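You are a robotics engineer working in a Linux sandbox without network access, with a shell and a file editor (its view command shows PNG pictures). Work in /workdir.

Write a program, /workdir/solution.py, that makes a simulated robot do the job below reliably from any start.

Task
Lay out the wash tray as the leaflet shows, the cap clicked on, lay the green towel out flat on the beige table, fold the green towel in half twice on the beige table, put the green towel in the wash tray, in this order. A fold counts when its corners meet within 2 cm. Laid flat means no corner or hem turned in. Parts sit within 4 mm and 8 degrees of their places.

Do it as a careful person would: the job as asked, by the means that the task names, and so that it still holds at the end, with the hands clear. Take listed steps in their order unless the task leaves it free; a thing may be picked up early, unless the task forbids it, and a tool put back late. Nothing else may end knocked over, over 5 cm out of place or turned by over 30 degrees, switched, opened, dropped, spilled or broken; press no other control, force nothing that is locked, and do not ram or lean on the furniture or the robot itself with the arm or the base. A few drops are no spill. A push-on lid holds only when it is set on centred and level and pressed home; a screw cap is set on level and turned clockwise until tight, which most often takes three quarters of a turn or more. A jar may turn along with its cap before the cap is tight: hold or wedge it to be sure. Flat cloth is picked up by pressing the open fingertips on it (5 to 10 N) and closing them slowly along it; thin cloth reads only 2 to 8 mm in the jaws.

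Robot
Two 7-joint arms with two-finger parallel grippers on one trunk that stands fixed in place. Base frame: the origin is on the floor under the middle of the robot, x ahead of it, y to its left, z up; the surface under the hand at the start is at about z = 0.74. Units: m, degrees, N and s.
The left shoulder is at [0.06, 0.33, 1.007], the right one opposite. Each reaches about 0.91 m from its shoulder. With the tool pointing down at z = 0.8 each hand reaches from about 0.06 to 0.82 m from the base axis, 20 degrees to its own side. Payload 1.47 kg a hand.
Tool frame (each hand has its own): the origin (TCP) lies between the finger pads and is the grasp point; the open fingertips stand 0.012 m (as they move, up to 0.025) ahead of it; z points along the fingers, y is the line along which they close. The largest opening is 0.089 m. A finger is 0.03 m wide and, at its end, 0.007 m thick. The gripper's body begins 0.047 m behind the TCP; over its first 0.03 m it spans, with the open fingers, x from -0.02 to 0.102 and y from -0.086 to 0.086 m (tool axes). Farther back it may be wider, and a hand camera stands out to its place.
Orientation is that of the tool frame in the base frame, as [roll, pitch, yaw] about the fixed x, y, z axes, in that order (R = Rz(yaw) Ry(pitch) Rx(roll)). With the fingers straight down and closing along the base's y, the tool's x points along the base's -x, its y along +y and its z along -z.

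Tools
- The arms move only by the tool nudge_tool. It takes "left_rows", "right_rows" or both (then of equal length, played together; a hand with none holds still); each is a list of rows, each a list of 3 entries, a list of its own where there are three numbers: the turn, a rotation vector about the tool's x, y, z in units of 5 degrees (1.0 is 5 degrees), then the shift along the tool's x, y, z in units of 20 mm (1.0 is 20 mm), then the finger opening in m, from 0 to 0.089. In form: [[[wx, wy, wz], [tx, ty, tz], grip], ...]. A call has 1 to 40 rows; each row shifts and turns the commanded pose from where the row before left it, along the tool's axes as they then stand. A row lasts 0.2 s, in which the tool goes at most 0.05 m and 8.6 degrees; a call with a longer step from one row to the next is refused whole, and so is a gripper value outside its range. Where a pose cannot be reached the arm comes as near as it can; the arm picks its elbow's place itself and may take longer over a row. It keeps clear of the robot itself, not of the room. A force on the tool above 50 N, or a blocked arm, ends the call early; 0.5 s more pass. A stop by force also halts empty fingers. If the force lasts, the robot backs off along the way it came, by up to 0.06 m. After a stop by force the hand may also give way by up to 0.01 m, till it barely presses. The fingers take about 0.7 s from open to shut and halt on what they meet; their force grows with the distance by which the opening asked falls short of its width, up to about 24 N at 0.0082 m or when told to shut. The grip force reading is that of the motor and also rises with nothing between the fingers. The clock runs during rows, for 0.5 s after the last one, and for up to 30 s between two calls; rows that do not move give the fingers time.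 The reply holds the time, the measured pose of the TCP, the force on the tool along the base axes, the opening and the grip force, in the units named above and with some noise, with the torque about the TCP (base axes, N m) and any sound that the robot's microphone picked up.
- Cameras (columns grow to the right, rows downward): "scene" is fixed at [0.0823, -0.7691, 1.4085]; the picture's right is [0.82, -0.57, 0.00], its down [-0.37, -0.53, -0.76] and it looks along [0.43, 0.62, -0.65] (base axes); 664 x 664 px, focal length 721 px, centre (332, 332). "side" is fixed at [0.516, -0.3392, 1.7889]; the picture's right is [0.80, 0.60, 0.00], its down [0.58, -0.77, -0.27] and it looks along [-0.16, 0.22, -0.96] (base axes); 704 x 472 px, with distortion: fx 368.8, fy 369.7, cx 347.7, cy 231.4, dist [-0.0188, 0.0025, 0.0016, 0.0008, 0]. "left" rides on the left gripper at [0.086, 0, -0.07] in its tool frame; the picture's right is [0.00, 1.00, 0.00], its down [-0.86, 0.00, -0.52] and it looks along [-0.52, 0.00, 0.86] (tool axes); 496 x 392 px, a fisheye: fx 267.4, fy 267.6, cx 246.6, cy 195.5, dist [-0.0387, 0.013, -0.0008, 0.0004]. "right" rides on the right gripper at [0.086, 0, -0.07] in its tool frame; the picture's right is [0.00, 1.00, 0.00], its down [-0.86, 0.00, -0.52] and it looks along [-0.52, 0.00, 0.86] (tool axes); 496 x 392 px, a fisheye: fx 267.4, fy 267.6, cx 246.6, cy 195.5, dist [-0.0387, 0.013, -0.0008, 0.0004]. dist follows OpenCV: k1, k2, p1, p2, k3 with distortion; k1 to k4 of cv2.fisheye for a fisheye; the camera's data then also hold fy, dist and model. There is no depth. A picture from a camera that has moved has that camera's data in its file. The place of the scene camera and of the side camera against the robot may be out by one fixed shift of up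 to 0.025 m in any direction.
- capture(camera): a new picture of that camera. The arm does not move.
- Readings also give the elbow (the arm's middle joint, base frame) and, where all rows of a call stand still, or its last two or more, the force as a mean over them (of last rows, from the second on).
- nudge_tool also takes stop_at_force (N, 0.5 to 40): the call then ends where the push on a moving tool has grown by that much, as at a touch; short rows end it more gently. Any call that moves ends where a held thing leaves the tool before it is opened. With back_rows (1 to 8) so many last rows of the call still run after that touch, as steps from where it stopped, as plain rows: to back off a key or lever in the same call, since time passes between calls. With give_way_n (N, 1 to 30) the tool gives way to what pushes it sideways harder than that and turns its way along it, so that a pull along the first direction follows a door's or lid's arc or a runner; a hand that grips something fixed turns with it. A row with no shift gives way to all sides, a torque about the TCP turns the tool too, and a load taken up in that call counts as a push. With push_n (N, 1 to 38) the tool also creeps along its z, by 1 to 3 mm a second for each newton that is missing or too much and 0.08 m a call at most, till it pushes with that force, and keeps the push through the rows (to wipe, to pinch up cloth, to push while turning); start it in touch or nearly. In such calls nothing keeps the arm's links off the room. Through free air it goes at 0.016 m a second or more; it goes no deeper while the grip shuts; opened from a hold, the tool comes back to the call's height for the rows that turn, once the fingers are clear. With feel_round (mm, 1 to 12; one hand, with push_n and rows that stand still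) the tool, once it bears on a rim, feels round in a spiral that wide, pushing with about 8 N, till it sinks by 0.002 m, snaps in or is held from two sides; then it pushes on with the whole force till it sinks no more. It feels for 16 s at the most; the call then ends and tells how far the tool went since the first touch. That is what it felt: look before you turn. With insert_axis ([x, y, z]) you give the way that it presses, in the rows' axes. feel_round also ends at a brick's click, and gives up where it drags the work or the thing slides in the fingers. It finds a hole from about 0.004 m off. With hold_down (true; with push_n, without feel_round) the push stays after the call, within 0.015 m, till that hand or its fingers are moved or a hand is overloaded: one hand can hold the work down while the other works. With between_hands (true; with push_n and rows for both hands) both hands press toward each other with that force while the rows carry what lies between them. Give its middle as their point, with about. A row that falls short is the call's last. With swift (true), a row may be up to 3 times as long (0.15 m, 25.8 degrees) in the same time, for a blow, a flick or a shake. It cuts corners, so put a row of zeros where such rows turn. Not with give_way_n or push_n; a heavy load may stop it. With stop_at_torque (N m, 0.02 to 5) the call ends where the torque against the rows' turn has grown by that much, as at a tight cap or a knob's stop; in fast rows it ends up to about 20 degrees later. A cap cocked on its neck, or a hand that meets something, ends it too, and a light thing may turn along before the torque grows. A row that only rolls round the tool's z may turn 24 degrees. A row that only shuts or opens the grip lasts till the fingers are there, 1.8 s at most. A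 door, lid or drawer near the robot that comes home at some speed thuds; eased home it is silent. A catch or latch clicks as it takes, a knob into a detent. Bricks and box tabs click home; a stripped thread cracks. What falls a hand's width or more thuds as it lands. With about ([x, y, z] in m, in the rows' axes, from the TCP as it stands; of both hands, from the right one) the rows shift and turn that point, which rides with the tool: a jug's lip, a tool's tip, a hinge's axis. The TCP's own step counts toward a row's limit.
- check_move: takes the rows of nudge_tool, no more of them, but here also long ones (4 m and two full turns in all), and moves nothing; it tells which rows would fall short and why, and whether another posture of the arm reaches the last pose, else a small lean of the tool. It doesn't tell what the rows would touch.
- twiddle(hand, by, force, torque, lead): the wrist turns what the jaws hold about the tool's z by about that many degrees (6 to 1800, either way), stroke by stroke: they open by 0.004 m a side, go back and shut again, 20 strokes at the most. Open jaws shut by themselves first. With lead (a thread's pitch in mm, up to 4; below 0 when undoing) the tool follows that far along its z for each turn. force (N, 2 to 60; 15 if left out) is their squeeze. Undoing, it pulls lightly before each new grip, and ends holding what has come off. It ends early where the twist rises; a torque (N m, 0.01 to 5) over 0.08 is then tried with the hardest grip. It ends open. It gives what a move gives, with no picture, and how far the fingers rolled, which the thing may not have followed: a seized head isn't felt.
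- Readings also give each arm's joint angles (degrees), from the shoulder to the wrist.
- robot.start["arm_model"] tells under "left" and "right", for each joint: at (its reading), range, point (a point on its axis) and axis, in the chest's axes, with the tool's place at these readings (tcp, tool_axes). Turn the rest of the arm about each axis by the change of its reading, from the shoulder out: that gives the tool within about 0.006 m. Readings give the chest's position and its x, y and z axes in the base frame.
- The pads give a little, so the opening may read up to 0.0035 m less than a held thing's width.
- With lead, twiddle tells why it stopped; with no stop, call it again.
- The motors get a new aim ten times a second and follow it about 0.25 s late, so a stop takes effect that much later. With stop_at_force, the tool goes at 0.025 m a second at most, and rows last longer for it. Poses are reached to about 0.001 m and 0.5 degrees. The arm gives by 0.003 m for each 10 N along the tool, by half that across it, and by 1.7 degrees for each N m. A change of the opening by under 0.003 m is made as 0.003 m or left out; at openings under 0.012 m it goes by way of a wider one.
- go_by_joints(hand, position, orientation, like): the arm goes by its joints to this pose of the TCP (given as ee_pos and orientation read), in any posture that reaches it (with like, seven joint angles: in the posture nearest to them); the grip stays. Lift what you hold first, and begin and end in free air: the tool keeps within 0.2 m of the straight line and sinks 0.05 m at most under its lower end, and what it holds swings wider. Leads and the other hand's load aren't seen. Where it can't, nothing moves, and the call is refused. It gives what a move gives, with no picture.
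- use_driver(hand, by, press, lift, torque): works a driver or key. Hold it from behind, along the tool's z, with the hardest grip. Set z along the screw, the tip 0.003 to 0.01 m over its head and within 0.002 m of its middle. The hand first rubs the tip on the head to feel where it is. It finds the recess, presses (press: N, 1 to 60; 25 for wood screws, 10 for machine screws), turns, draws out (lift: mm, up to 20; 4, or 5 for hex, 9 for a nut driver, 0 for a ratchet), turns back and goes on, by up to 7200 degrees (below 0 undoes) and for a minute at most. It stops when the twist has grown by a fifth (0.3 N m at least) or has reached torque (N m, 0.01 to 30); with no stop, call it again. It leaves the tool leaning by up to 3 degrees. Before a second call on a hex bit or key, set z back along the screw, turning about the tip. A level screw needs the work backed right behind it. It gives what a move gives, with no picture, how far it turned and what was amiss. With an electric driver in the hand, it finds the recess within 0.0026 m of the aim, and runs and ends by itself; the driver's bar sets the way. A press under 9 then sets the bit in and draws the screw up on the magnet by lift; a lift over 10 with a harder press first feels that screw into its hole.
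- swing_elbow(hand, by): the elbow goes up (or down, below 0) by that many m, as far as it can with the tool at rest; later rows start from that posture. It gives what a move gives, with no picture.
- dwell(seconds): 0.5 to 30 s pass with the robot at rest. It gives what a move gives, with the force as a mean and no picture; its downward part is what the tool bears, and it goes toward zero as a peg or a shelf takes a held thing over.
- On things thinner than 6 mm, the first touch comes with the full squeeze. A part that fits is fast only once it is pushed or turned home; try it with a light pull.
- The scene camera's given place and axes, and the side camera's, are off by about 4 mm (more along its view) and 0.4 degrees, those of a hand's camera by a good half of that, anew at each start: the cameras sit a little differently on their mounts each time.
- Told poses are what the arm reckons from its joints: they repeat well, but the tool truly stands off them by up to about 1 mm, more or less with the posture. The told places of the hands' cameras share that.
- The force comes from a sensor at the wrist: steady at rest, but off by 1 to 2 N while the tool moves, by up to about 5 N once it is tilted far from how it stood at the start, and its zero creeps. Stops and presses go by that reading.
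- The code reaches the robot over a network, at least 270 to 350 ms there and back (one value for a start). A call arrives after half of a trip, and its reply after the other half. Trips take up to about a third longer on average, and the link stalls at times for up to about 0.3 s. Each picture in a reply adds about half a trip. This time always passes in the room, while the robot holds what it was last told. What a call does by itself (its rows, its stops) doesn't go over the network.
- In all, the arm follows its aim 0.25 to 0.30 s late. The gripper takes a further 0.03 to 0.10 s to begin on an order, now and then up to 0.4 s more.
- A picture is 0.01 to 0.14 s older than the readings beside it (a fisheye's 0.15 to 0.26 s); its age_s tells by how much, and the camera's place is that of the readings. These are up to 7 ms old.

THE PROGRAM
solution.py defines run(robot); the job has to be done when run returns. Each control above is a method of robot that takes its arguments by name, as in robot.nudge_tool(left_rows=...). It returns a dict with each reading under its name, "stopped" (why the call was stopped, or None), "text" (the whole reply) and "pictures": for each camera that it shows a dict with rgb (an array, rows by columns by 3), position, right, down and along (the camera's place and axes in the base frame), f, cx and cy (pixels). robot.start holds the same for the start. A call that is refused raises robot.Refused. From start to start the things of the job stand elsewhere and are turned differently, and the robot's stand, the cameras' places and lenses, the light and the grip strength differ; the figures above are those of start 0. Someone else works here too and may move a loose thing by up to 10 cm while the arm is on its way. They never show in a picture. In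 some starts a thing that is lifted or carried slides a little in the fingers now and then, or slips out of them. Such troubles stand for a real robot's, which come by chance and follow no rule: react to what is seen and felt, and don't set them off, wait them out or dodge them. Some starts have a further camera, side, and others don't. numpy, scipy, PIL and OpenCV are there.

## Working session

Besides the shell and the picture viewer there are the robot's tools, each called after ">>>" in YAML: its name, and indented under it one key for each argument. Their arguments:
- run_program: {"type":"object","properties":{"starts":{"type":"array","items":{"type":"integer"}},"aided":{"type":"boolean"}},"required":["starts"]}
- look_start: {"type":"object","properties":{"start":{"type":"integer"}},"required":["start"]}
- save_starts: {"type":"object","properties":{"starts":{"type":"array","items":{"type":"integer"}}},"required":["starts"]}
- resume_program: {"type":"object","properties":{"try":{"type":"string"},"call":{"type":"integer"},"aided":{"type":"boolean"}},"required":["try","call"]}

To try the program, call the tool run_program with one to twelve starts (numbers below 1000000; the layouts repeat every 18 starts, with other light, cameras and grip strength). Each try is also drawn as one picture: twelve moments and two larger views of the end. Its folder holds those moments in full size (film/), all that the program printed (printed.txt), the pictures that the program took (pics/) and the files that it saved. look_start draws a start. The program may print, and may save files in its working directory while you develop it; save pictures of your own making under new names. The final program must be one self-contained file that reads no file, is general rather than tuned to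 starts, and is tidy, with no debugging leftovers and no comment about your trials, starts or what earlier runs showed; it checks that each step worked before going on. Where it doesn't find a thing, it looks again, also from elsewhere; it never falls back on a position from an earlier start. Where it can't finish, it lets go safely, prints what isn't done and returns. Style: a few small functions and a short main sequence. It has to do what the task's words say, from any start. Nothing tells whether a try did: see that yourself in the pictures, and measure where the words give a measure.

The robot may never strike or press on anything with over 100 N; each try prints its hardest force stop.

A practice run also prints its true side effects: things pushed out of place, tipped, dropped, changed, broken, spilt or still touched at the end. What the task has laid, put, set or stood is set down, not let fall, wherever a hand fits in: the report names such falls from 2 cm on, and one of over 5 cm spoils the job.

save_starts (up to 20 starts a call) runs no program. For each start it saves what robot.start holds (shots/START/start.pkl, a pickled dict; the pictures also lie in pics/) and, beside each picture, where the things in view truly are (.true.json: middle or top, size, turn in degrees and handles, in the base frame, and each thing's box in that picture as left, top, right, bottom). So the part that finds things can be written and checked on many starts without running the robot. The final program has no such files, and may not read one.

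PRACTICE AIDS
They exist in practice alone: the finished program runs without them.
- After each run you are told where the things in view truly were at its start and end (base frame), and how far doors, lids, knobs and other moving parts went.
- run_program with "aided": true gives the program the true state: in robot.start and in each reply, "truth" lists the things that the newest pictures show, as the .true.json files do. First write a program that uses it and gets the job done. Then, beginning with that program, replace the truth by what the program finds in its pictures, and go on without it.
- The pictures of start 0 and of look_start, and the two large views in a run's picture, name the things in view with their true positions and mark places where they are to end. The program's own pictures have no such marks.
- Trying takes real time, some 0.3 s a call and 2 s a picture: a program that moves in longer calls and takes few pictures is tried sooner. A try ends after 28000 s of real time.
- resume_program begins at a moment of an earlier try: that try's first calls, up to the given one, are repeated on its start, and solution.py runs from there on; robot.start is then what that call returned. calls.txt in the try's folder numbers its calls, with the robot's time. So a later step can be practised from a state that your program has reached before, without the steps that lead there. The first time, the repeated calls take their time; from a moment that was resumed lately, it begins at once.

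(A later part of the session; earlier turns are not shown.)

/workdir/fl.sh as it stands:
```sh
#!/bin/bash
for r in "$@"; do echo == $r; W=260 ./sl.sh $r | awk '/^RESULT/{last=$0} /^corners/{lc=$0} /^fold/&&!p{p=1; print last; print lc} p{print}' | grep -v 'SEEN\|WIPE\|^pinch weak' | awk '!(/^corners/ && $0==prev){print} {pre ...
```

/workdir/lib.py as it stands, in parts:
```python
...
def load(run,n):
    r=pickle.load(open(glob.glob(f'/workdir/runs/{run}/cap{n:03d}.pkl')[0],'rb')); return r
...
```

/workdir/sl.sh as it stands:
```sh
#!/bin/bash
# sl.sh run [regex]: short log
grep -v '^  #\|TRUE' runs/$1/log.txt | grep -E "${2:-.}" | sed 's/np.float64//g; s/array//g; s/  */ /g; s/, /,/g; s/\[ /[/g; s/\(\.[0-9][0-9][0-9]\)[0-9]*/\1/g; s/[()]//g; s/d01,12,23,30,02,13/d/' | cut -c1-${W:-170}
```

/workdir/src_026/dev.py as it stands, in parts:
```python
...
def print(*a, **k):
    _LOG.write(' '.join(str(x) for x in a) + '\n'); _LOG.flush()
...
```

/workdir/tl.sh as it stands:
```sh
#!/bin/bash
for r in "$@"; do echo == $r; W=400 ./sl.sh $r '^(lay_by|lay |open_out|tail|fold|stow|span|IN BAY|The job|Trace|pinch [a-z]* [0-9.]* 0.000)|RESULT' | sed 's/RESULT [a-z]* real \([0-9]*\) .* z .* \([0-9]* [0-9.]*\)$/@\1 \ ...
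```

```bash
cd /workdir; for s in 84 85 86 87 88 89 90 91 92 93 94 95; do head -1 runs/026_start$s/log.txt; W=150 ./tl.sh 026_start$s; done | grep -v '^$'
```

```text
5 {'attempts': 3, 'cycles': 0, 'limit': 3400}
== 026_start84
644 73 .25 | oo left [-.082 .294] 75 0,-109 | tail [-.155 .276] 60 -105 1 .290 | 
848 64 .36 | oo right [-.159 .275] 75 0,-108 | tail [-.074 .473] 88 26 1 .284 | 
1014 63 .35 | oo right [-.077 .476] 89 0,26 | tail [-.157 .545] 69 107 1 .361 | span .444 | lay 1 .439 .06 | 
1289 33 .53 | lay_by [[.106 ,.152],[-.093,.49 ]] [65,-1.0,120] | span .357 | lay -1.0 .352 .06 | 
1480 10 .97 | fold {'right': 0,-88,'left': 30,91} | 
1654 22 .5 | fold {'left': 0,-177} | 
1751 42 .27 | stow 0,-174 | 
1861 47 .25 | IN BAY True | 
5 {'attempts': 3, 'cycles': 0, 'limit': 3400}
== 026_start85
550 73 .25 | oo left [-.139 .368] 69 0,-140 | tail [-.078 .284] 133 -66 1 .276 | 
735 92 .33 | oo left [-.141 .290] 89 0,-140 | tail [-.085 .249] 106 -125 1 .311 | span .386 | lay 1 .381 .06 | 
1017 40 .48 | lay_by [[.156,.170],[.121,.545]] [5.303,1.0,95] | 
1303 37 .48 | oo left [.071 .545] 87 0,115 | tail [-.128 .224] 56 -109 1 .340 | span .449 | lay 1 .444 .06 | 
1566 36 .53 | lay_by [[.162,.176],[-.021,.513]] [28,-1.0,118] | span .349 | lay -1.0 .344 .06 | 
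1749 11 .97 | lay_by [[.131,.169],[.156,.566]] [3.545,1.0,86] | span .367 | lay 1.0 .362 .06 | 
1969 10 1.0 | fold {'right': 0,-94,'left': 5.891,85} | 
2159 22 .52 | fold {'left': 0,-182} | 
2261 46 .27 | stow 0,-181 | 
2367 47 .25 | IN BAY True | 
4 {'attempts': 3, 'cycles': 0, 'limit': 3400}
== 026_start86
531 76 .24 | oo left [-.099 .520] 62 0,64 | tail [-.006 .252] 62 -57 -1 .313 | 
695 48 .37 | oo right [-.006 .249] 71 0,-55 | tail [-.070 .452 ] 37 98 -1 .263 | 
841 67 .25 | oo right [-.069 .452 ] 41 0,95 | tail [-.018 .523] 64 98 -1 .336 | span .417 | lay -1 .412 .06 | 
1226 37 .51 | lay_by [[-.053 ,.164],[.108,.476]] [27,1.0,62] | span .305 | lay 1.0 .300 .06 | 
1431 25 .72 | lay_by [[-.030,.187],[-.120,.559]] [13,-1.0,103] | span .351 | lay -1.0 .346 .06 | 
1632 12 .97 | fold {'right': 0,-91,'left': 30,88} | 
1769 38 .5 | fold {'left': 56,-178} | 
1870 44 .26 | stow 0,-176 | 
1972 48 .24 | IN BAY True | 
4 {'attempts': 3, 'cycles': 0, 'limit': 3400}
== 026_start87
444 83 .22 | oo left [-.152 .331] 78 0,-113 | tail [-.078 .276] 85 -104 1 .285 | 
603 71 .3 | oo right [-.085 .276] 85 0,-111 | tail [-.059 .539] 83 112 1 .350 | span .434 | lay 1 .429 .06 | 
903 37 .54 | lay_by [[.128,.162],[-.073,.492]] [31,-1.0,121] | span .357 | lay -1.0 .352 .06 | 
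1113 15 .97 | lay_by [[-.109,.194],[-.095 ,.582]] [2.117,-1.0,87] | span .361 | lay -1.0 .356 .06 | 
1337 9 1.0 | fold {'right': 0,-90,'left': 27,89} | 
1388 11 1.0 | fold {'right': 0,-90,'left': 27,89} | 
1560 27 .53 | fold {'left': 72,-180} | 
1667 47 .27 | 
1670 47 .27 | oo left [-.109 .390] 80 0,-135 | tail [-.036 .484] 77 -71 1 .083 | 
1879 59 .23 | oo right [-.071 .495] 145 0,172 | tail [-.069 .277] 88 74 -1 .088 | 
2053 68 .19 | oo right [-.077 .285] 118 0,177 | tail [-.137 .511] 62 84 1 .329 | span .407 | lay 1 .402 .06 | 
2285 33 .55 | lay_by [[.110,.148],[-.037,.442]] [26,-1.0,116] | span .295 | lay -1.0 .290 .06 | 
2440 31 .79 | lay_by [[.084,.204],[.152,.581]] [17,1.0,79] | span .348 | lay 1.0 .343 .06 | 
2556 10 .99 | fold {'right': 0,-91,'left': 0,88} | 
2659 27 .52 | fold {'left': 82,-.572} | 
2734 40 .26 | stow 0,-180 | 
2821 48 .25 | IN BAY True | 
4 {'attempts': 3, 'cycles': 0, 'limit': 3400}
== 026_start88
467 84 .23 | oo left [-.127 .351] 65 0,-125 | tail [-.012 .268] 80 -97 1 .298 | 
636 74 .34 | oo right [-.012 .266] 82 0,-98 | tail [-.115 .537] 54 92 1 .352 | span .445 | lay 1 .440 .06 | 
1007 26 .59 | lay_by [[.126,.152],[-.113,.450]] [73,-1.0,128] | span .344 | lay -1.0 .339 .06 | 
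1200 9 .97 | fold {'right': 0,-89,'left': 30,90} | 
1352 21 .5 | fold {'left': 20,-179} | 
1453 44 .27 | stow 0,-175 | 
1551 50 .25 | IN BAY True | 
0 {'attempts': 3, 'cycles': 0, 'limit': 4000, 'recover': True}
== 026_start89
515 74 .26 | oo left [-.151 .33 ] 71 0,-123 | tail [-.062 .270] 89 -96 1 .290 | 
682 62 .37 | oo right [-.062 .270] 89 0,-96 | tail [-.043 .519] 90 76 1 .331 | span .459 | lay 1 .454 .06 | 
946 26 .54 | lay_by [[-.081,.294],[.130,.608]] [200,-1.0,56] | span .314 | lay -1.0 .309 .06 | 
1185 35 .45 | lay_by [[-.097,.208],[-.072,.588]] [3.812,-1.0,86] | span .353 | lay -1.0 .348 .06 | 
1405 35 .43 | lay_by [[-.086 ,.173],[-.057,.569]] [4.121,-1.0,85] | span .373 | lay -1.0 .368 .06 | 
1555 35 .43 | lay_by [[-.099,.184],[-.048,.579]] [7.285,-1.0,82] | span .370 | lay -1.0 .365 .06 | 
1722 35 .43 | oo left [.137 .172] 55 29,-30 | tail [-.063 .196] 67 -62 -1 .363 | span .458 | lay -1 .453 .06 | 
2036 25 .51 | lay_by [[-.086,.163 ],[.126 ,.427]] [38,1.0,51] | span .308 | lay 1.0 .303 .06 | 
2217 38 .69 | lay_by [[-.057,.191],[-.067 ,.566]] [1.436,-1.0,91] | span .348 | lay -1.0 .343 .06 | 
2395 30 .86 | lay_by [[.141 ,.176],[.140,.570]] [.065,1.0,90] | span .366 | lay 1.0 .361 .06 | 
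2572 12 1.0 | fold {'right': 0,-91,'left': 30,88} | 
2717 21 .51 | fold {'left': 36,-180} | 
2796 41 .27 | stow 0,-182 | 
2891 53 .24 | IN BAY False | 
2899 53 .24 | 
2904 53 .24 | 
2909 53 .24 | 
2914 53 .24 | oo right [-.115 -.097] 78 0,-126 | tail [-.032 .293] 84 72 1 .109 | 
3101 73 .2 | oo left [.136 .227] 77 35,.095 | tail [-.031 .474] 88 -81 1 .093 | 
3248 83 .2 | oo left [-.067 .503] 65 0,166 | tail [-.125 .278] 66 -107 1 .287 | span .337 | lay 1 .332 .06 | 
3497 51 .32 | oo left [.201 .507] 70 0,5.125 | tail [-.030 .198] 88 -74 1 .363 | span .459 | lay 1 .454 .06 | 
3733 56 .31 | oo left [-.000 .140] 74 103,-20 | 
3778 56 .31 | oo left [.003 .142] 71 107,-19 | 
3829 56 .31 | oo left [-.000 .140] 74 102,-20 | 
3875 56 .31 | oo left [.001 .141] 70 104,-20 | 
3924 56 .31 | oo left [.001 .140] 71 101,-19 | 
3969 56 .31 | oo left [-.000 .140] 72 102,-19 | 
4013 56 .31 | The job is not finished: dev time limit. | 
4 {'attempts': 3, 'cycles': 0, 'limit': 3400}
== 026_start90
616 75 .23 | oo left [-.079 .312] 70 0,-90 | tail [-.125 .293] 87 -137 1 .273 | 
836 56 .37 | oo right [-.125 .294] 89 0,-138 | tail [-.031 .549] 89 83 1 .361 | span .458 | lay 1 .453 .06 | 
1165 25 .55 | lay_by [[.139,.163],[-.089,.469]] [36,-1.0,126] | span .350 | lay -1.0 .345 .06 | 
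1383 28 .93 | lay_by [[-.097,.189],[-.107,.580]] [1.540,-1.0,91] | span .352 | lay -1.0 .347 .06 | 
1549 9 1.0 | fold {'right': 0,-89,'left': 30,90} | 
1705 21 .51 | fold {'left': 62,-177} | 
1802 46 .26 | stow 0,-174 | 
1921 49 .25 | IN BAY False | 
3 {'attempts': 3, 'cycles': 0, 'limit': 3400}
== 026_start91
544 76 .25 | oo left [-.103 .332] 72 0,-104 | tail [-.052 .278] 83 -117 1 .283 | 
774 73 .29 | oo right [-.051 .280] 84 0,-118 | tail [-.035 .525] 91 67 1 .337 | span .459 | lay 1 .454 .06 | 
1056 26 .55 | lay_by [[.143,.162],[-.093,.466]] [54,-1.0,127] | span .355 | lay -1.0 .350 .06 | 
1283 25 .94 | lay_by [[-.100,.191 ],[-.090,.574]] [1.486,-1.0,88] | span .357 | lay -1.0 .352 .06 | 
1453 10 .99 | fold {'right': 0,-91,'left': 7.5,88} | 
1592 22 .51 | fold {'left': 30,-183} | 
1706 45 .27 | stow 0,-181 | 
1809 48 .26 | IN BAY True | 
0 {'attempts': 3, 'cycles': 0, 'limit': 4000, 'recover': True}
== 026_start92
545 76 .24 | oo left [-.04 .318] 75 0,-92 | tail [-.043 .276] 90 -81 1 .285 | 
740 54 .37 | oo right [-.046 .276] 88 0,-83 | tail [-.062 .543] 65 61 1 .352 | span .425 | lay 1 .420 .06 | 
1002 27 .56 | lay_by [[.124,.163],[-.103,.468]] [36,-1.0,126] | span .363 | lay -1.0 .358 .06 | 
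1233 12 .97 | fold {'right': 0,-90,'left': 30,89} | 
1470 18 .5 | fold {'left': 0,-180} | 
1563 42 .27 | stow 0,-174 | 
1686 46 .25 | IN BAY True | 
1694 46 .25 | 
1699 46 .25 | 
1704 46 .25 | 
1709 46 .25 | oo right [-.116 -.082] 82 0,-127 | tail [-.081 .299] 71 83 1 .110 | 
1918 54 .23 | oo left [-.005 .393] 81 0,103 | tail [-.041 .493] 95 -51 1 .072 | 
2104 68 .2 | oo left [.121 .536] 85 0,41 | tail [-.104 .480] 79 -100 1 .088 | 
2282 72 .23 | oo right [-.106 .473] 87 0,-153 | tail [-.008 .435] 106 58 -1 .253 | 
2444 65 .2 | oo right [-.001 .441] 101 0,238 | tail [-.128 .344] 104 111 1 .168 | 
2633 75 .24 | oo right [-.138 .345] 93 0,142 | tail [-.115 .363] 81 84 1 .181 | 
2799 74 .25 | oo right [-.132 .350] 89 0,116 | tail [-.070 .497] 87 96 1 .310 | span .411 | lay 1 .406 .06 | 
3105 33 .48 | lay_by [[.137,.599],[-.067,.358]] [148,-1.0,49] | span .250 | lay -1.0 .245 .06 | 
3245 33 .52 | lay_by [[-.099,.232],[-.078 ,.563]] [3.668,-1.0,86] | span .310 | lay -1.0 .305 .06 | 
3446 45 .75 | lay_by [[-.096,.211],[-.070,.557]] [4.287,-1.0,85] | span .323 | lay -1.0 .318 .06 | 
3611 7 1.0 | fold {'right': 0,-89,'left': 30,90} | 
3764 22 .5 | fold {'left': 67,-178} | 
3864 36 .26 | stow 0,-178 | 
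3966 47 .25 | IN BAY True | 
0 {'attempts': 3, 'cycles': 0, 'limit': 4000, 'recover': True}
== 026_start93
477 65 .25 | oo left [-.084 .321] 63 0,-106 | tail [-.047 .276] 87 -82 1 .285 | 
635 60 .36 | oo right [-.047 .276] 88 0,-82 | tail [-.147 .524] 82 144 1 .344 | span .458 | lay 1 .453 .06 | 
892 26 .54 | lay_by [[.131,.161],[-.099,.464]] [58,-1.0,127] | span .357 | lay -1.0 .352 .06 | 
1126 11 .96 | lay_by [[.161,.184],[.177,.581]] [15,1.0,87] | span .355 | lay 1.0 .350 .06 | 
1352 9 .99 | fold {'right': 0,-91,'left': 6.699,88} | 
1520 19 .52 | fold {'left': 56,-179} | 
1618 48 .27 | stow 0,-176 | 
1741 53 .25 | IN BAY True | 
1746 53 .25 | 
1753 53 .25 | 
1759 53 .25 | 
1764 53 .25 | oo right [-.127 -.085] 76 19,-133 | tail [-.027 .357] 78 78 1 .172 | 
1984 78 .25 | oo right [-.006 .369] 115 0,263 | tail [-.056 .481] 86 56 -1 .292 | 
2181 44 .34 | oo right [-.059 .478] 91 0,234 | tail [-.129 .450] 83 128 1 .268 | 
2324 62 .31 | oo right [-.129 .459] 85 0,126 | tail [-.041 .465] 110 60 1 .276 | span .373 | lay 1 .368 .06 | 
2564 26 .44 | lay_by [[.006,.276 ],[.123,.605]] [63,-1.0,70] | span .326 | lay -1.0 .321 .06 | 
2711 34 .58 | lay_by [[.163,.238],[-.061,.576 ]] [33,1.0,123] | span .394 | lay 1.0 .389 .06 | 
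2864 33 .56 | lay_by [[-.079,.294 ],[.169,.581]] [95,-1.0,49] | span .343 | lay -1.0 .338 .06 | 
3026 42 .58 | lay_by [[.163,.254],[-.082,.573]] [37,1.0,127] | span .369 | lay 1.0 .364 .06 | 
3161 34 .61 | lay_by [[-.097,.28 ],[.128 ,.586]] [69,-1.0,53] | span .349 | lay -1.0 .344 .06 | 
3302 39 .55 | oo left [-.153 .489] 92 0,178 | tail [-.032 .285] 111 -52 -1 .278 | 
3498 52 .34 | oo right [-.032 .280] 112 0,-52 | tail [.004 .451] 85 52 -1 .272 | 
3636 78 .23 | oo right [-.000 .451] 104 0,239 | tail [-.102 .364] 106 127 -1 .178 | 
3795 68 .27 | oo right [-.125 .362] 99 0,138 | tail [-.091 .465] 91 108 -1 .277 | span .346 | lay -1 .341 .06 | 
4053 37 .45 | The job is not finished: dev time limit. | 
0 {'attempts': 3, 'cycles': 0, 'limit': 4000, 'recover': True}
== 026_start94
514 63 .27 | oo left [.066 .358] 51 35,-26 | tail [-.147 .212] 91 -110 -1 .351 | span .458 | lay -1 .453 .06 | 
749 25 .55 | lay_by [[-.109,.164],[.125,.470]] [37,1.0,52] | span .358 | lay 1.0 .353 .06 | 
919 11 .96 | lay_by [[.131,.189],[.129,.576]] [.296,1.0,90] | span .358 | lay 1.0 .353 .06 | 
1175 10 .99 | fold {'right': 0,-92,'left': 0,87} | 
1359 23 .51 | fold {'left': 58,-180} | 
1460 43 .26 | stow 0,-181 | 
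1555 47 .25 | IN BAY True | 
1560 47 .25 | 
1565 47 .25 | 
1569 47 .25 | 
1573 47 .25 | oo right [-.122 -.090] 81 0,-130 | tail [-.122 .269] 64 87 1 .084 | 
1777 70 .19 | oo right [-.096 .288] 122 0,173 | tail [-.084 .199] 74 72 1 .014 | 
1958 69 .2 | oo left [-.121 .254 ] 82 0,-155 | tail [-.100 .302] 64 -72 1 .258 | 
2171 48 .35 | oo right [-.103 .305 ] 77 0,-76 | tail [-.112 .475] 113 96 -1 .285 | span .424 | lay -1 .419 .06 | 
2422 34 .48 | lay_by [[-.117,.164],[.093,.429]] [38,1.0,51] | span .339 | lay 1.0 .334 .06 | 
2598 34 .9 | lay_by [[-.141,.196],[-.132,.591]] [1.263,-1.0,88] | span .362 | lay -1.0 .357 .06 | 
2720 8 .99 | fold {'right': 0,-91,'left': 0,88} | 
2878 23 .51 | fold {'left': 48,-176} | 
2971 39 .27 | stow 0,-175 | 
3065 47 .24 | IN BAY True | 
2 {'attempts': 3, 'cycles': 0, 'limit': 3400}
== 026_start95
514 80 .24 | oo left [-.066 .376] 72 0,-125 | tail [-.105 .294] 103 -85 1 .266 | 
685 67 .33 | oo right [-.102 .292] 102 0,-84 | tail [-.115 .400] 106 125 -1 .212 | 
841 53 .27 | oo right [-.119 .409] 104 0,119 | tail [-.055 .438 ] 97 76 -1 .251 | 
1042 84 .25 | oo right [-.028 .416] 100 0,31 | tail [-.072 .370] 84 52 -1 .183 | 
1268 59 .33 | oo right [-.082 .374] 88 0,232 | tail [-.168 .495] 81 104 1 .315 | span .438 | lay 1 .433 .06 | 
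1569 25 .54 | lay_by [[.112,.163],[-.109,.486]] [34,-1.0,124] | span .371 | lay -1.0 .366 .06 | 
1789 11 .98 | fold {'right': 0,-91,'left': 30,88} | 
2037 22 .5 | fold {'left': 0,-181} | 
2129 37 .27 | stow 0,-177 | 
2232 41 .26 | IN BAY True | 
```

```bash
cd /workdir; cat lib.py | head -40; python3 - <<'E'
import json,glob
for f in glob.glob('shots/0/pics/*scene.true.json')[:1]:
    d=json.load(open(f))
    for t in (d if isinstance(d,list) else d.get('things',d)):
        if any(k in t['name'] for k in ('fridge','cup','brush','draining')): print(t)
E
for s in 86 89 90; do ./fl.sh 026_start$s | awk '/^fold \{.right/{n++} n==1' | grep -v '^pinch\|^drift' | head -22| cut -c1-170; grep -A1 'RESULT' runs/026_start$s/log.txt | grep SEEN | tail -4 | cut -c1-40; done
```

```text
note=print
import pickle, glob, sys, json, time
for f in ['head','motion','cam','shapes','room','parts','outline']: exec(open(f'/workdir/src/{f}.py').read())
np.set_printoptions(precision=4, suppress=True, linewidth=200)
def load(run,n):
    r=pickle.load(open(glob.glob(f'/workdir/runs/{run}/cap{n:03d}.pkl')[0],'rb')); return r
def view(r): return View(list(r['pictures'].values())[0])
def ortho(v,x0,x1,y0,y1,h,res):
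    xs=np.arange(x1,x0,-res); ys=np.arange(y1,y0,-res)
    P=np.stack([*np.meshgrid(xs,ys,indexing='ij'),np.full((len(xs),len(ys)),TABLE+h)],-1)
    px=v.pixels(P).astype(np.float32)
    return cv2.remap(np.ascontiguousarray(v.rgb[:,:,::-1]),px[...,0],px[...,1],cv2.INTER_CUBIC)
def tile(ims,cols,out):
    H=max(i.shape[0] for i in ims); W=max(i.shape[1] for i in ims)
    ims=[np.pad(i,((0,H-i.shape[0]),(0,W-i.shape[1]),(0,0))) for i in ims]
    while len(ims)%cols: ims.append(ims[0]*0)
    cv2.imwrite(out,np.vstack([np.hstack(ims[i:i+cols]) for i in range(0,len(ims),cols)]))
PAL=np.array([(140,170,180),(255,255,255),(120,120,120),(0,0,0),(30,70,120),(0,160,0),(200,160,255),(160,0,200),(0,120,255),(0,230,230),(255,0,0)],np.uint8)
def labimg(v): return (PAL[v.labels]*(0.5+0.5*v.clear[...,None])).astype(np.uint8)
TRUE={'white soap dish':DISH,'pink soap':SOAP,'orange hand scrubber':SCRUBBER,'yellow lotion bottle':BOTTLE,'white push cap':CAP}
import re
def caps(run): return sorted(int(f[-7:-4]) for f in glob.glob(f'/workdir/runs/{run}/cap*.pkl'))
def hmap(pts):
    H=np.zeros((90,150)); i=np.round((pts[:,0]-0.15)/0.01).astype(int); j=np.round((pts[:,1]+0.7)/0.01).astype(int)
    np.maximum.at(H,(i,j),pts[:,2]-TABLE)
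    return cv2.resize(cv2.applyColorMap((H[::-1,::-1]/0.27*255).astype(np.uint8),cv2.COLORMAP_TURBO),None,fx=3.3,fy=3.3,interpolation=cv2.INTER_NEAREST)

_B={}
def vw(run,n,mount=np.zeros(6)):
    r=load(run,n); h=list(r['pictures'])[0]; s=int(run.split('start')[1].split('_')[0])
    if (run,h) not in _B:
        import os
        f=f'/workdir/runs/{run}/start.pkl'
        st=pickle.load(open(f if os.path.exists(f) else f'/workdir/shots/{s}/start.pkl','rb')); _B[run,h]=View(st['pictures'][h]).beige
    v=View(r['pictures'][h],mount,_B[run,h]); v.hand=h; v.truth={t['name']:t for t in r.get('truth') or []}; v.n=n
    return v

class FakeRobot:
    Refused=Exception
    def __init__(s,n): s.start=pickle.load(open(f'/workdir/shots/{n}/start.pkl','rb'))
{'name': 'pink fridge bottle', 'centre': [0.445, 0.26, 0.815], 'size': [0.053, 0.053, 0.15], 'yaw': 90.0, 'tilt': 180, 'foot_top_z': [0.74, 0.89], 'box': [147, 140, 189, 234]}
{'name': 'pink fridge bottle', 'centre': [0.54, 0.26, 0.815], 'size': [0.053, 0.053, 0.15], 'yaw': 90.0, 'tilt': 180, 'foot_top_z': [0.74, 0.89], 'box': [201, 126, 239, 217]}
{'name': 'steel brush cup', 'centre': [0.35, 0.25, 0.77], 'size': [0.049, 0.049, 0.06], 'yaw': -90.0, 'tilt': 0, 'foot_top_z': [0.74, 0.8], 'box': [104, 209, 140, 255]}
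{'name': 'pink fridge bottle', 'centre': [0.54, 0.35, 0.815], 'size': [0.053, 0.053, 0.15], 'yaw': 90.0, 'tilt': 180, 'foot_top_z': [0.74, 0.89], 'box': [177, 108, 208, 196]}
{'name': 'short bottle brush', 'centre': [0.272, 0.295, 0.806], 'size': [0.036, 0.036, 0.132], 'yaw': -90.0, 'tilt': 0, 'foot_top_z': [0.74, 0.872], 'box': [47, 177, 82, 256]}
fold {'right': 0,-91,'left': 30,88}
 PINCHED [[-101,575,5],[140,568,3],[136,186,5],[-95,183,11]] top 20 {'l': [121,540,28],'r': [137,205,29]}
 TOP [[-102,575,5],[40,572,82],[37,189,105],[-96,184,11]] top 117 {'l': [25,543,122],'r': [36,208,129]}
 ARC [[-106,574,5],[-34,571,14],[-60,193,20],[-96,184,11]] top 33 {'l': [-55,543,44],'r': [-60,212,44]}
R 1769 [[-105,574],[-33,565],[-97,189],[-97,183]] z [5,31,14,8]
corners 1 1 [[0.135,0.137],[0.394,0.415],0.532] [104,1,82,6,93,3,86,5]
fold {'left': 56,-178}
 PINCHED [[-105,573,5],[-32,563,31],[-96,200,34],[-82,190,3]] top 39 {'l': [-37,216,29]}
 TOP [[-105,573,5],[-32,563,31],[-104,370,196],[-88,350,166]] top 202 {'l': [-42,377,191]}
 ARC [[-106,574,5],[-32,568,23],[-105,529,62],[-90,504,34]] top 67 {'l': [-43,532,57]}
R 1870 [[-106,574],[-32,570],[-103,577],[-105,563]] z [5,15,10,18]
corners 2 2 [[0.140,0.142],[0.207 ,0.208],0.285] [96,6,92,6,94,4,92,5]
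stow 0,-176
 PINCHED [[-108,580,5],[-36,576,16],[-107,576,10],[-107,553,15]] top 53 {'r': [-34,451,35]}
R 1972 [[-121,107],[-52,102],[-123,102],[-124,82]] z [11,22,16,21]
corners 3 3 [[0.139,0.125],[0.182,0.179],0.239] [92,4,90,4,77,8,85,9]
in bay -0.125 0.021 -0.081 0.111
IN BAY True
END real 1978
   SEEN area 1.02 crease 0.05 [([-103, 1
   SEEN area 0.53 crease 0.21 [([-100, 1
   SEEN area 0.29 crease 0.15 [([-101, 3
   SEEN area 0.24 crease 0.37 [([-110, -
fold {'right': 0,-91,'left': 30,88}
 PINCHED [[-115,182,8],[116,183,5],[129,567,9],[-115,579,3]] top 22 {'l': [116,541,29],'r': [118,201,29]}
 TOP [[-115,182,8],[20,187,105],[27,573,106],[-115,579,3]] top 121 {'l': [17,543,126],'r': [20,205,129]}
 ARC [[-115,182,8],[-78,193,21],[-63,575,25],[-115,579,3]] top 40 {'l': [-73,545,45],'r': [-78,211,45]}
R 2717 [[-116,181],[-118,192],[-107,577],[-115,579]] z [7,19,21,3]
corners 1 0 [[0.140,0.142],[0.400,0.413],0.538] [89,5,86,5,86,7,80,5]
fold {'left': 36,-180}
 PINCHED [[-101,193,10],[-111,208,40],[-108,571,21],[-117,572,3]] top 43 {'l': [-57,219,30]}
 TOP [[-99,354,174],[-108,398,202],[-108,571,21],[-117,572,3]] top 204 {'l': [-54,381,193]}
 ARC [[-100,513,38],[-107,553,67],[-112,577,16],[-117,578,3]] top 69 {'l': [-52,538,58]}
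R 2796 [[-108,578],[-110,590],[-113,577],[-117,578]] z [23,13,9,3]
corners 2 -1 [[0.138,0.150],[0.217,0.212],0.290] [92,3,86,3,84,6,90,3]
stow 0,-182
 PINCHED [[-105,583,23],[-107,596,13],[-110,584,9],[-114,585,3]] top 53 {'r': [-51,457,35]}
R 2891 [[-116,95],[-117,110],[-121,101],[-125,102]] z [29,19,15,9]
corners 3 2 [[0.136,0.121],[0.199,0.181],0.250] [91,4,97,2,75,9,81,9]
IN BAY False
R 2899 [[-116,95],[-117,110],[-121,101],[-125,102]] z [29,19,15,9]
R 2904 [[-116,95],[-117,110],[-121,101],[-125,102]] z [29,19,15,9]
corners 2 1 [[0.139,0.135],[0.209,0.188],0.271] [91,5,98,3,79,8,92,5]
R 2909 [[-116,95],[-117,110],[-121,101],[-125,102]] z [29,19,15,9]
R 2914 [[-116,95],[-117,110],[-121,101],[-125,102]] z [29,19,15,9]
   SEEN area 0.32 crease 0.41 [([-156, 2
   SEEN area 0.32 crease 0.39 [([-156, 2
   SEEN area 0.32 crease 0.44 [([-157, 2
   SEEN area 0.32 crease 0.45 [([-157, 2
fold {'right': 0,-89,'left': 30,90}
 PINCHED [[-100,575,3],[126,569,12],[136,196,23],[-96,179,3]] top 23 {'l': [122,542,29],'r': [136,208,28]}
 TOP [[-102,575,3],[31,570,107],[38,198,122],[-96,179,3]] top 122 {'l': [26,542,124],'r': [38,210,128]}
 ARC [[-104,575,3],[-56,569,27],[-55,196,39],[-95,179,3]] top 39 {'l': [-60,541,44],'r': [-55,207,44]}
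R 1705 [[-104,575],[-117,568],[-96,186],[-97,180]] z [3,13,9,3]
corners 1 3 [[0.141,0.135],[0.400,0.417],0.543] [91,4,86,3,91,4,85,5]
fold {'left': 62,-177}
 PINCHED [[-104,572,3],[-117,565,13],[-92,193,30],[-81,189,3]] top 32 {'l': [-38,214,30]}
 TOP [[-104,572,3],[-117,565,13],[-103,359,195],[-89,348,173]] top 197 {'l': [-48,377,195]}
 ARC [[-106,578,3],[-119,571,13],[-111,526,60],[-99,509,37]] top 60 {'l': [-54,536,57]}
R 1802 [[-106,578],[-118,571],[-116,577],[-114,563]] z [3,13,18,26]
corners 2 6 [[0.141,0.143],[0.209,0.211],0.287] [91,3,90,6,91,6,90,5]
stow 0,-174
 PINCHED [[-103,589,3],[-116,582,13],[-113,588,18],[-111,574,26]] top 46 {'r': [-40,453,33]}
R 1921 [[-106,111],[-116,111],[-109,115],[-110,101]] z [9,19,24,32]
corners 3 0 [[0.139 ,0.116],[0.192,0.178],0.246] [89,4,96,2,83,9,87,9]
IN BAY False
END real 1928
   SEEN area 1.02 crease 0.06 [([-102, 1
   SEEN area 0.54 crease 0.08 [([-98, 17
   SEEN area 0.29 crease 0.20 [([-106, 3
   SEEN area 0.25 crease 0.45 [([-104, -
```

```bash
cd /workdir; for r in 026_start91 026_start84 026_start95; do echo == $r; awk "/^stow /{p=1} p{print} /RESULT bay/{if(p)exit}" runs/$r/log.txt | sed 's/ q\[.*//' | cut -c1-130 | tail -19 | head -13; done; ./fl.sh 026_start91 | grep -v '^pinch\|^drift\|TOP' | cut -c1-150
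```

```text
== 026_start91
  #339 743.6 (2.0) go_by  r [0.3609, 0.0741, 1.0092] F[-1.4, 0.4, 0.1] g88.9/0
  #340 745.9 (2.5) nudge  r [0.3619, 0.0742, 0.801] F[-0.4, -0.5, 0.4] g86.1/0
  #341 748.8 (7.6) nudge {'stop_at_force': 5} r [0.3614, 0.0744, 0.7631] F[-1.2, -0.2, 1.7] g86.1/1
  #342 752.1 (17.8) nudge {'push_n': 7} r [0.3634, 0.107, 0.7738] F[-0.5, -2.4, 6.9] g18.5/26
     TRUE towel [[0.3, 0.231, 0.743], [0.304, 0.222, 0.748], [0.303, 0.242, 0.748], [0.306, 0.231, 0.766]] 0.796 0.21 
  #343 753.4 (8.3) nudge  r [0.363, 0.1132, 0.7741] F[-1.0, -2.3, 5.1] g18.5/26
     TRUE towel [[0.3, 0.237, 0.743], [0.303, 0.228, 0.748], [0.303, 0.248, 0.748], [0.306, 0.237, 0.766]] 0.797 0.21 
pinch right 0.08600000000000001 0.0185 26.2 0.03410000000000002
   PINCHED [[-95, 576, 3], [-92, 567, 8], [-92, 587, 8], [-89, 576, 26]] top 57 {'r': [-32, 452, 34]}
  #344 759.6 (38.3) nudge  r [0.3469, -0.3607, 0.7887] F[-0.2, 0.6, 2.0] g18.5/26
     TRUE towel [[0.281, -0.223, 0.749], [0.282, -0.254, 0.755], [0.28, -0.235, 0.755], [0.281, -0.241, 0.771]] 0.812 0.22 
  #345 760.9 (7.4) nudge  r [0.3469, -0.3607, 0.7884] F[-0.52, 0.13, 2.14] g18.5/26
  #346 763.0 (11.1) nudge  r [0.3465, -0.4006, 0.7872] F[-0.7, -0.2, 0.1] g86.1/0
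== 026_start84
     TRUE towel [[0.321, 0.291, 0.755], [0.321, 0.277, 0.764], [0.319, 0.283, 0.743], [0.318, 0.284, 0.75]] 0.781 0.27 
  #373 823.5 (17.2) nudge {'push_n': 7} r [0.3992, 0.1583, 0.7735] F[0.3, -2.7, 7.5] g18.4/25
     TRUE towel [[0.322, 0.29, 0.755], [0.323, 0.277, 0.764], [0.32, 0.282, 0.743], [0.319, 0.283, 0.75]] 0.785 0.21 
  #374 824.7 (8.1) nudge  r [0.3981, 0.1644, 0.774] F[0.1, -2.3, 6.0] g18.4/25
     TRUE towel [[0.322, 0.297, 0.755], [0.323, 0.284, 0.764], [0.32, 0.29, 0.743], [0.319, 0.29, 0.75]] 0.785 0.2 
pinch right 0.08600000000000001 0.0184 24.9 0.03400000000000003
   PINCHED [[-125, 587, 15], [-124, 574, 24], [-127, 580, 3], [-128, 580, 10]] top 45 {'r': [-48, 455, 34]}
  #375 831.0 (42.5) nudge  r [0.4004, -0.3115, 0.784] F[-0.9, 2.0, 5.8] g17.7/22
     TRUE towel [[0.336, -0.173, 0.761], [0.334, -0.186, 0.771], [0.331, -0.179, 0.749], [0.33, -0.178, 0.757]] 0.797 0.22 
  #376 832.2 (8.6) nudge  r [0.4005, -0.3117, 0.7841] F[-0.91, 1.85, 5.49] g17.7/22
     TRUE towel [[0.336, -0.174, 0.761], [0.334, -0.186, 0.771], [0.331, -0.179, 0.749], [0.331, -0.178, 0.757]] 0.797 0.22 
  #377 834.3 (12.4) nudge  r [0.3992, -0.3511, 0.7822] F[-0.1, -0.1, 0.1] g86.0/0
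     TRUE towel [[0.336, -0.175, 0.761], [0.333, -0.189, 0.771], [0.331, -0.181, 0.749], [0.33, -0.18, 0.757]] 0.788 0.25 
== 026_start95
  #371 858.4 (6.0) nudge {'stop_at_force': 5} r [0.4386, 0.1897, 0.7638] F[0.3, 0.5, 1.2] g86.1/0
     TRUE towel [[0.384, 0.353, 0.755], [0.372, 0.34, 0.771], [0.372, 0.351, 0.743], [0.373, 0.349, 0.752]] 0.777 0.26 
  #372 862.1 (21.3) nudge {'push_n': 7} r [0.4395, 0.2232, 0.7735] F[0.3, -1.8, 7.9] g18.5/27
     TRUE towel [[0.383, 0.355, 0.755], [0.371, 0.341, 0.769], [0.373, 0.352, 0.743], [0.373, 0.351, 0.752]] 0.788 0.2 
  #373 863.3 (7.6) nudge  r [0.4387, 0.2287, 0.7738] F[0.6, -1.6, 6.4] g18.5/27
     TRUE towel [[0.382, 0.36, 0.755], [0.37, 0.346, 0.769], [0.372, 0.357, 0.743], [0.372, 0.356, 0.752]] 0.788 0.2 
pinch right 0.08600000000000001 0.0185 26.9 0.03380000000000005
   PINCHED [[-115, 600, 15], [-127, 586, 29], [-125, 597, 3], [-125, 596, 12]] top 48 {'r': [-58, 469, 34]}
  #374 869.8 (36.2) nudge  r [0.448, -0.2625, 0.7873] F[0.8, 1.5, 2.4] g17.1/25
     TRUE towel [[0.394, -0.131, 0.761], [0.381, -0.144, 0.767], [0.384, -0.134, 0.749], [0.384, -0.136, 0.759]] 0.801 0.21 
  #375 871.0 (6.4) nudge  r [0.4478, -0.2632, 0.787] F[0.89, 1.43, 2.55] g17.1/25
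     TRUE towel [[0.394, -0.132, 0.761], [0.381, -0.144, 0.767], [0.384, -0.135, 0.749], [0.384, -0.136, 0.759]] 0.8 0.21 
  #376 873.0 (10.7) nudge  r [0.4483, -0.3027, 0.7858] F[0.7, 0.2, 0.2] g86.1/0
== 026_start91
R 1453 [[-96,571],[174,571],[160,175],[-112,184]] z [3,3,3,4]
corners 0 -2 [[0.268,0.274],[0.393 ,0.400],1.027] [99,3,86,5,86,5,97,3]
fold {'right': 0,-91,'left': 7.5,88}
 PINCHED [[-92,575,3],[136,564,8],[120,178,9],[-110,182,6]] top 28 {'l': [134,548,29],'r': [120,199,32]}
 ARC [[-93,574,3],[-49,565,23],[-69,189,22],[-110,182,9]] top 40 {'l': [-52,551,44],'r': [-70,210,44]}
R 1592 [[-93,574],[-87,565],[-114,194],[-110,182]] z [3,22,17,8]
corners 1 -4 [[0.135,0.144 ],[0.384,0.414],0.528] [97,1,82,6,87,10,84,4]
fold {'left': 30,-183}
 PINCHED [[-94,568,3],[-89,559,21],[-110,209,37],[-91,191,3]] top 46 {'l': [-52,218,30]}
 ARC [[-95,569,3],[-91,559,16],[-92,541,65],[-80,510,32]] top 69 {'l': [-33,532,57]}
R 1706 [[-95,568],[-91,560],[-92,580],[-89,570]] z [3,8,8,26]
corners 2 0 [[0.137,0.152],[0.211,0.201],0.282] [90,5,95,4,80,6,93,4]
stow 0,-181
 PINCHED [[-95,576,3],[-92,567,8],[-92,587,8],[-89,576,26]] top 57 {'r': [-32,452,34]}
R 1809 [[-113,112],[-113,81],[-115,100],[-114,94]] z [9,15,15,31]
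corners 3 0 [[0.139 ,0.146],[0.197,0.189],0.261] [91,6,91,5,88,5,88,5]
in bay -0.120 0.027 -0.087 0.110
IN BAY True
END real 1817
```

```bash
cd /workdir; cat t16.py; ls runs/026_start91/ | tail -20; ls runs/026_start91/film
```

```text
exec(open('lib.py').read())
ims=[]
for run in sys.argv[1:]:
    origin,mount=runinfo(run); n=result_caps(run)[-1]; v=vw(run,n); v.remount(mount)
    im=ortho(v,origin[0]-0.17,origin[0]+0.08,origin[1]-0.16,origin[1]+0.17,0.02,0.0006); im=np.clip(im*1.5,0,255).astype(np.uint8)
    cv2.putText(im,run,(3,12),0,0.45,(0,255,255),1); ims.append(im)
tile(ims,3,'v/c.png')
cap209.pkl
cap220.pkl
cap228.pkl
cap237.pkl
cap254.pkl
cap277.pkl
cap298.pkl
cap310.pkl
cap311.pkl
cap322.pkl
cap338.pkl
cap350.pkl
cap351.pkl
film
film.png
log.txt
pics
printed.txt
solution.py
start.pkl
00_0s.png
01_39s.png
02_64s.png
03_108s.png
04_141s.png
05_198s.png
06_246s.png
07_343s.png
08_426s.png
09_591s.png
10_693s.png
11_774s.png
```

```bash
cd /workdir; python3 t16.py 026_start{84,85,86,88,90,91}
```

```text
(no output)
```

View /workdir/v/c.png

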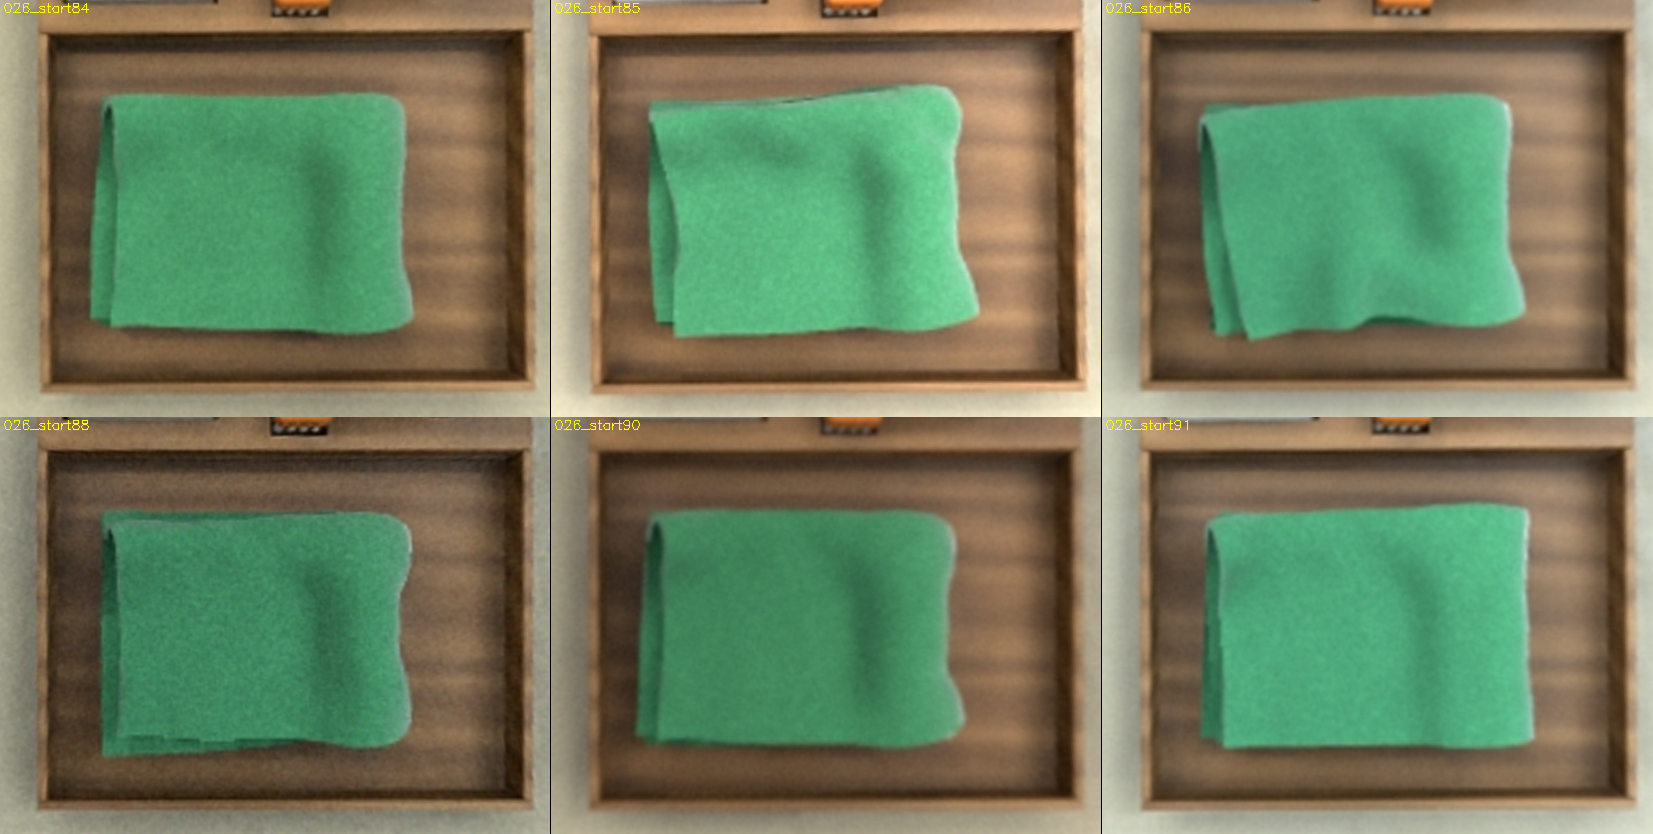

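```bash
cd /workdir; cat mkx.sh; cat mkstate.py; cat eh.py | head -40; grep -n 'capture' runs/026_start91/calls.txt | tail -4; sed -n 338,342p runs/026_start91/calls.txt | cut -c1-150
```

```text
#!/bin/bash
cd /workdir; ./build.sh src/{head,motion,cam,shapes,room,parts,outline,towel,main,dev}.py tw.py state.py ${1:-eh.py}
exec(open('lib.py').read()); TUNE={}; exec(open('src/towel.py').read()); note=lambda *a:None
out={}
for run in sys.argv[1:]:
    b=bench_of(run); t=Towel(b,b.leaflet); st=b.robot.start; P=t.things; P=P[(P[:,0]<b.tray[0]+.4)&(P[:,1]<b.tray[1]+.75)]
    L=open(f'runs/{run}/log.txt').read().split('\n'); tr=[l for l in L if re.match(r'tray \[',l)][-1]
    tray=[float(x) for x in re.findall(r'-?\d+\.?\d*(?:e-?\d+)?',tr)][:4]
    out[run]=dict(arm_model=st['arm_model'],chest=st['chest position'],beige={h:b.beige[h].tolist() for h in SIDE},mount=b.mount['right'].tolist(),tray=tray,f=list(st['pictures']['scene']['position']),things=np.unique((P*100).round().astype(int),axis=0).ravel().tolist())
open('state.py','w').write('BASES = '+repr(out).replace(', ',',')+'\n'+'''
def resume(robot):
    robot = Spy(robot)
    f = np.array(robot.capture(camera='scene')['pictures']['scene']['position'])
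    key = min(BASES, key=lambda k: np.linalg.norm(BASES[k]['f'] - f)); base = BASES[key]
    robot.start = dict(robot.dwell(seconds=0.5), arm_model=base['arm_model']); robot.start['chest position'] = base['chest']
    b = Bench.__new__(Bench); Arms.__init__(b, robot)
    b.mount = {'left': np.zeros(6), 'right': np.array(base['mount'])}; b.beige = {h: np.array(v, np.float32) for h, v in base['beige'].items()}
    b.tray = np.array(base['tray']); b.grip = {h: (b.gap(h) if b.gap(h) > 0.015 else 0.0) for h in SIDE}; b.key = key
    b.clutter = np.zeros((0, 3)); print('tray', b.tray, b.mount['right'] * 1000, key)
    return Towel(b, np.array(base['things']).reshape(-1, 3) / 100)
''')

def run(robot):
    import traceback
    try:
        t = resume(robot); b = t.bench
        t.fold_lengthwise(t.overlook().corners(0)); c = t.overlook().corners(1)
        t.fold_crosswise(c); c = t.overlook().corners(2); t.stow(c); t.in_bay()
    except Exception: print(traceback.format_exc())
    print('END real %d' % (time.time() - _T0))
322:322 697.8 s capture
338:338 741.7 s capture
350:350 768.6 s capture
351:351 769.3 s capture
338 741.7 s capture
339 743.6 s go_by_joints
340 745.9 s nudge_tool
341 748.8 s nudge_tool
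342 752.1 s nudge_tool
```

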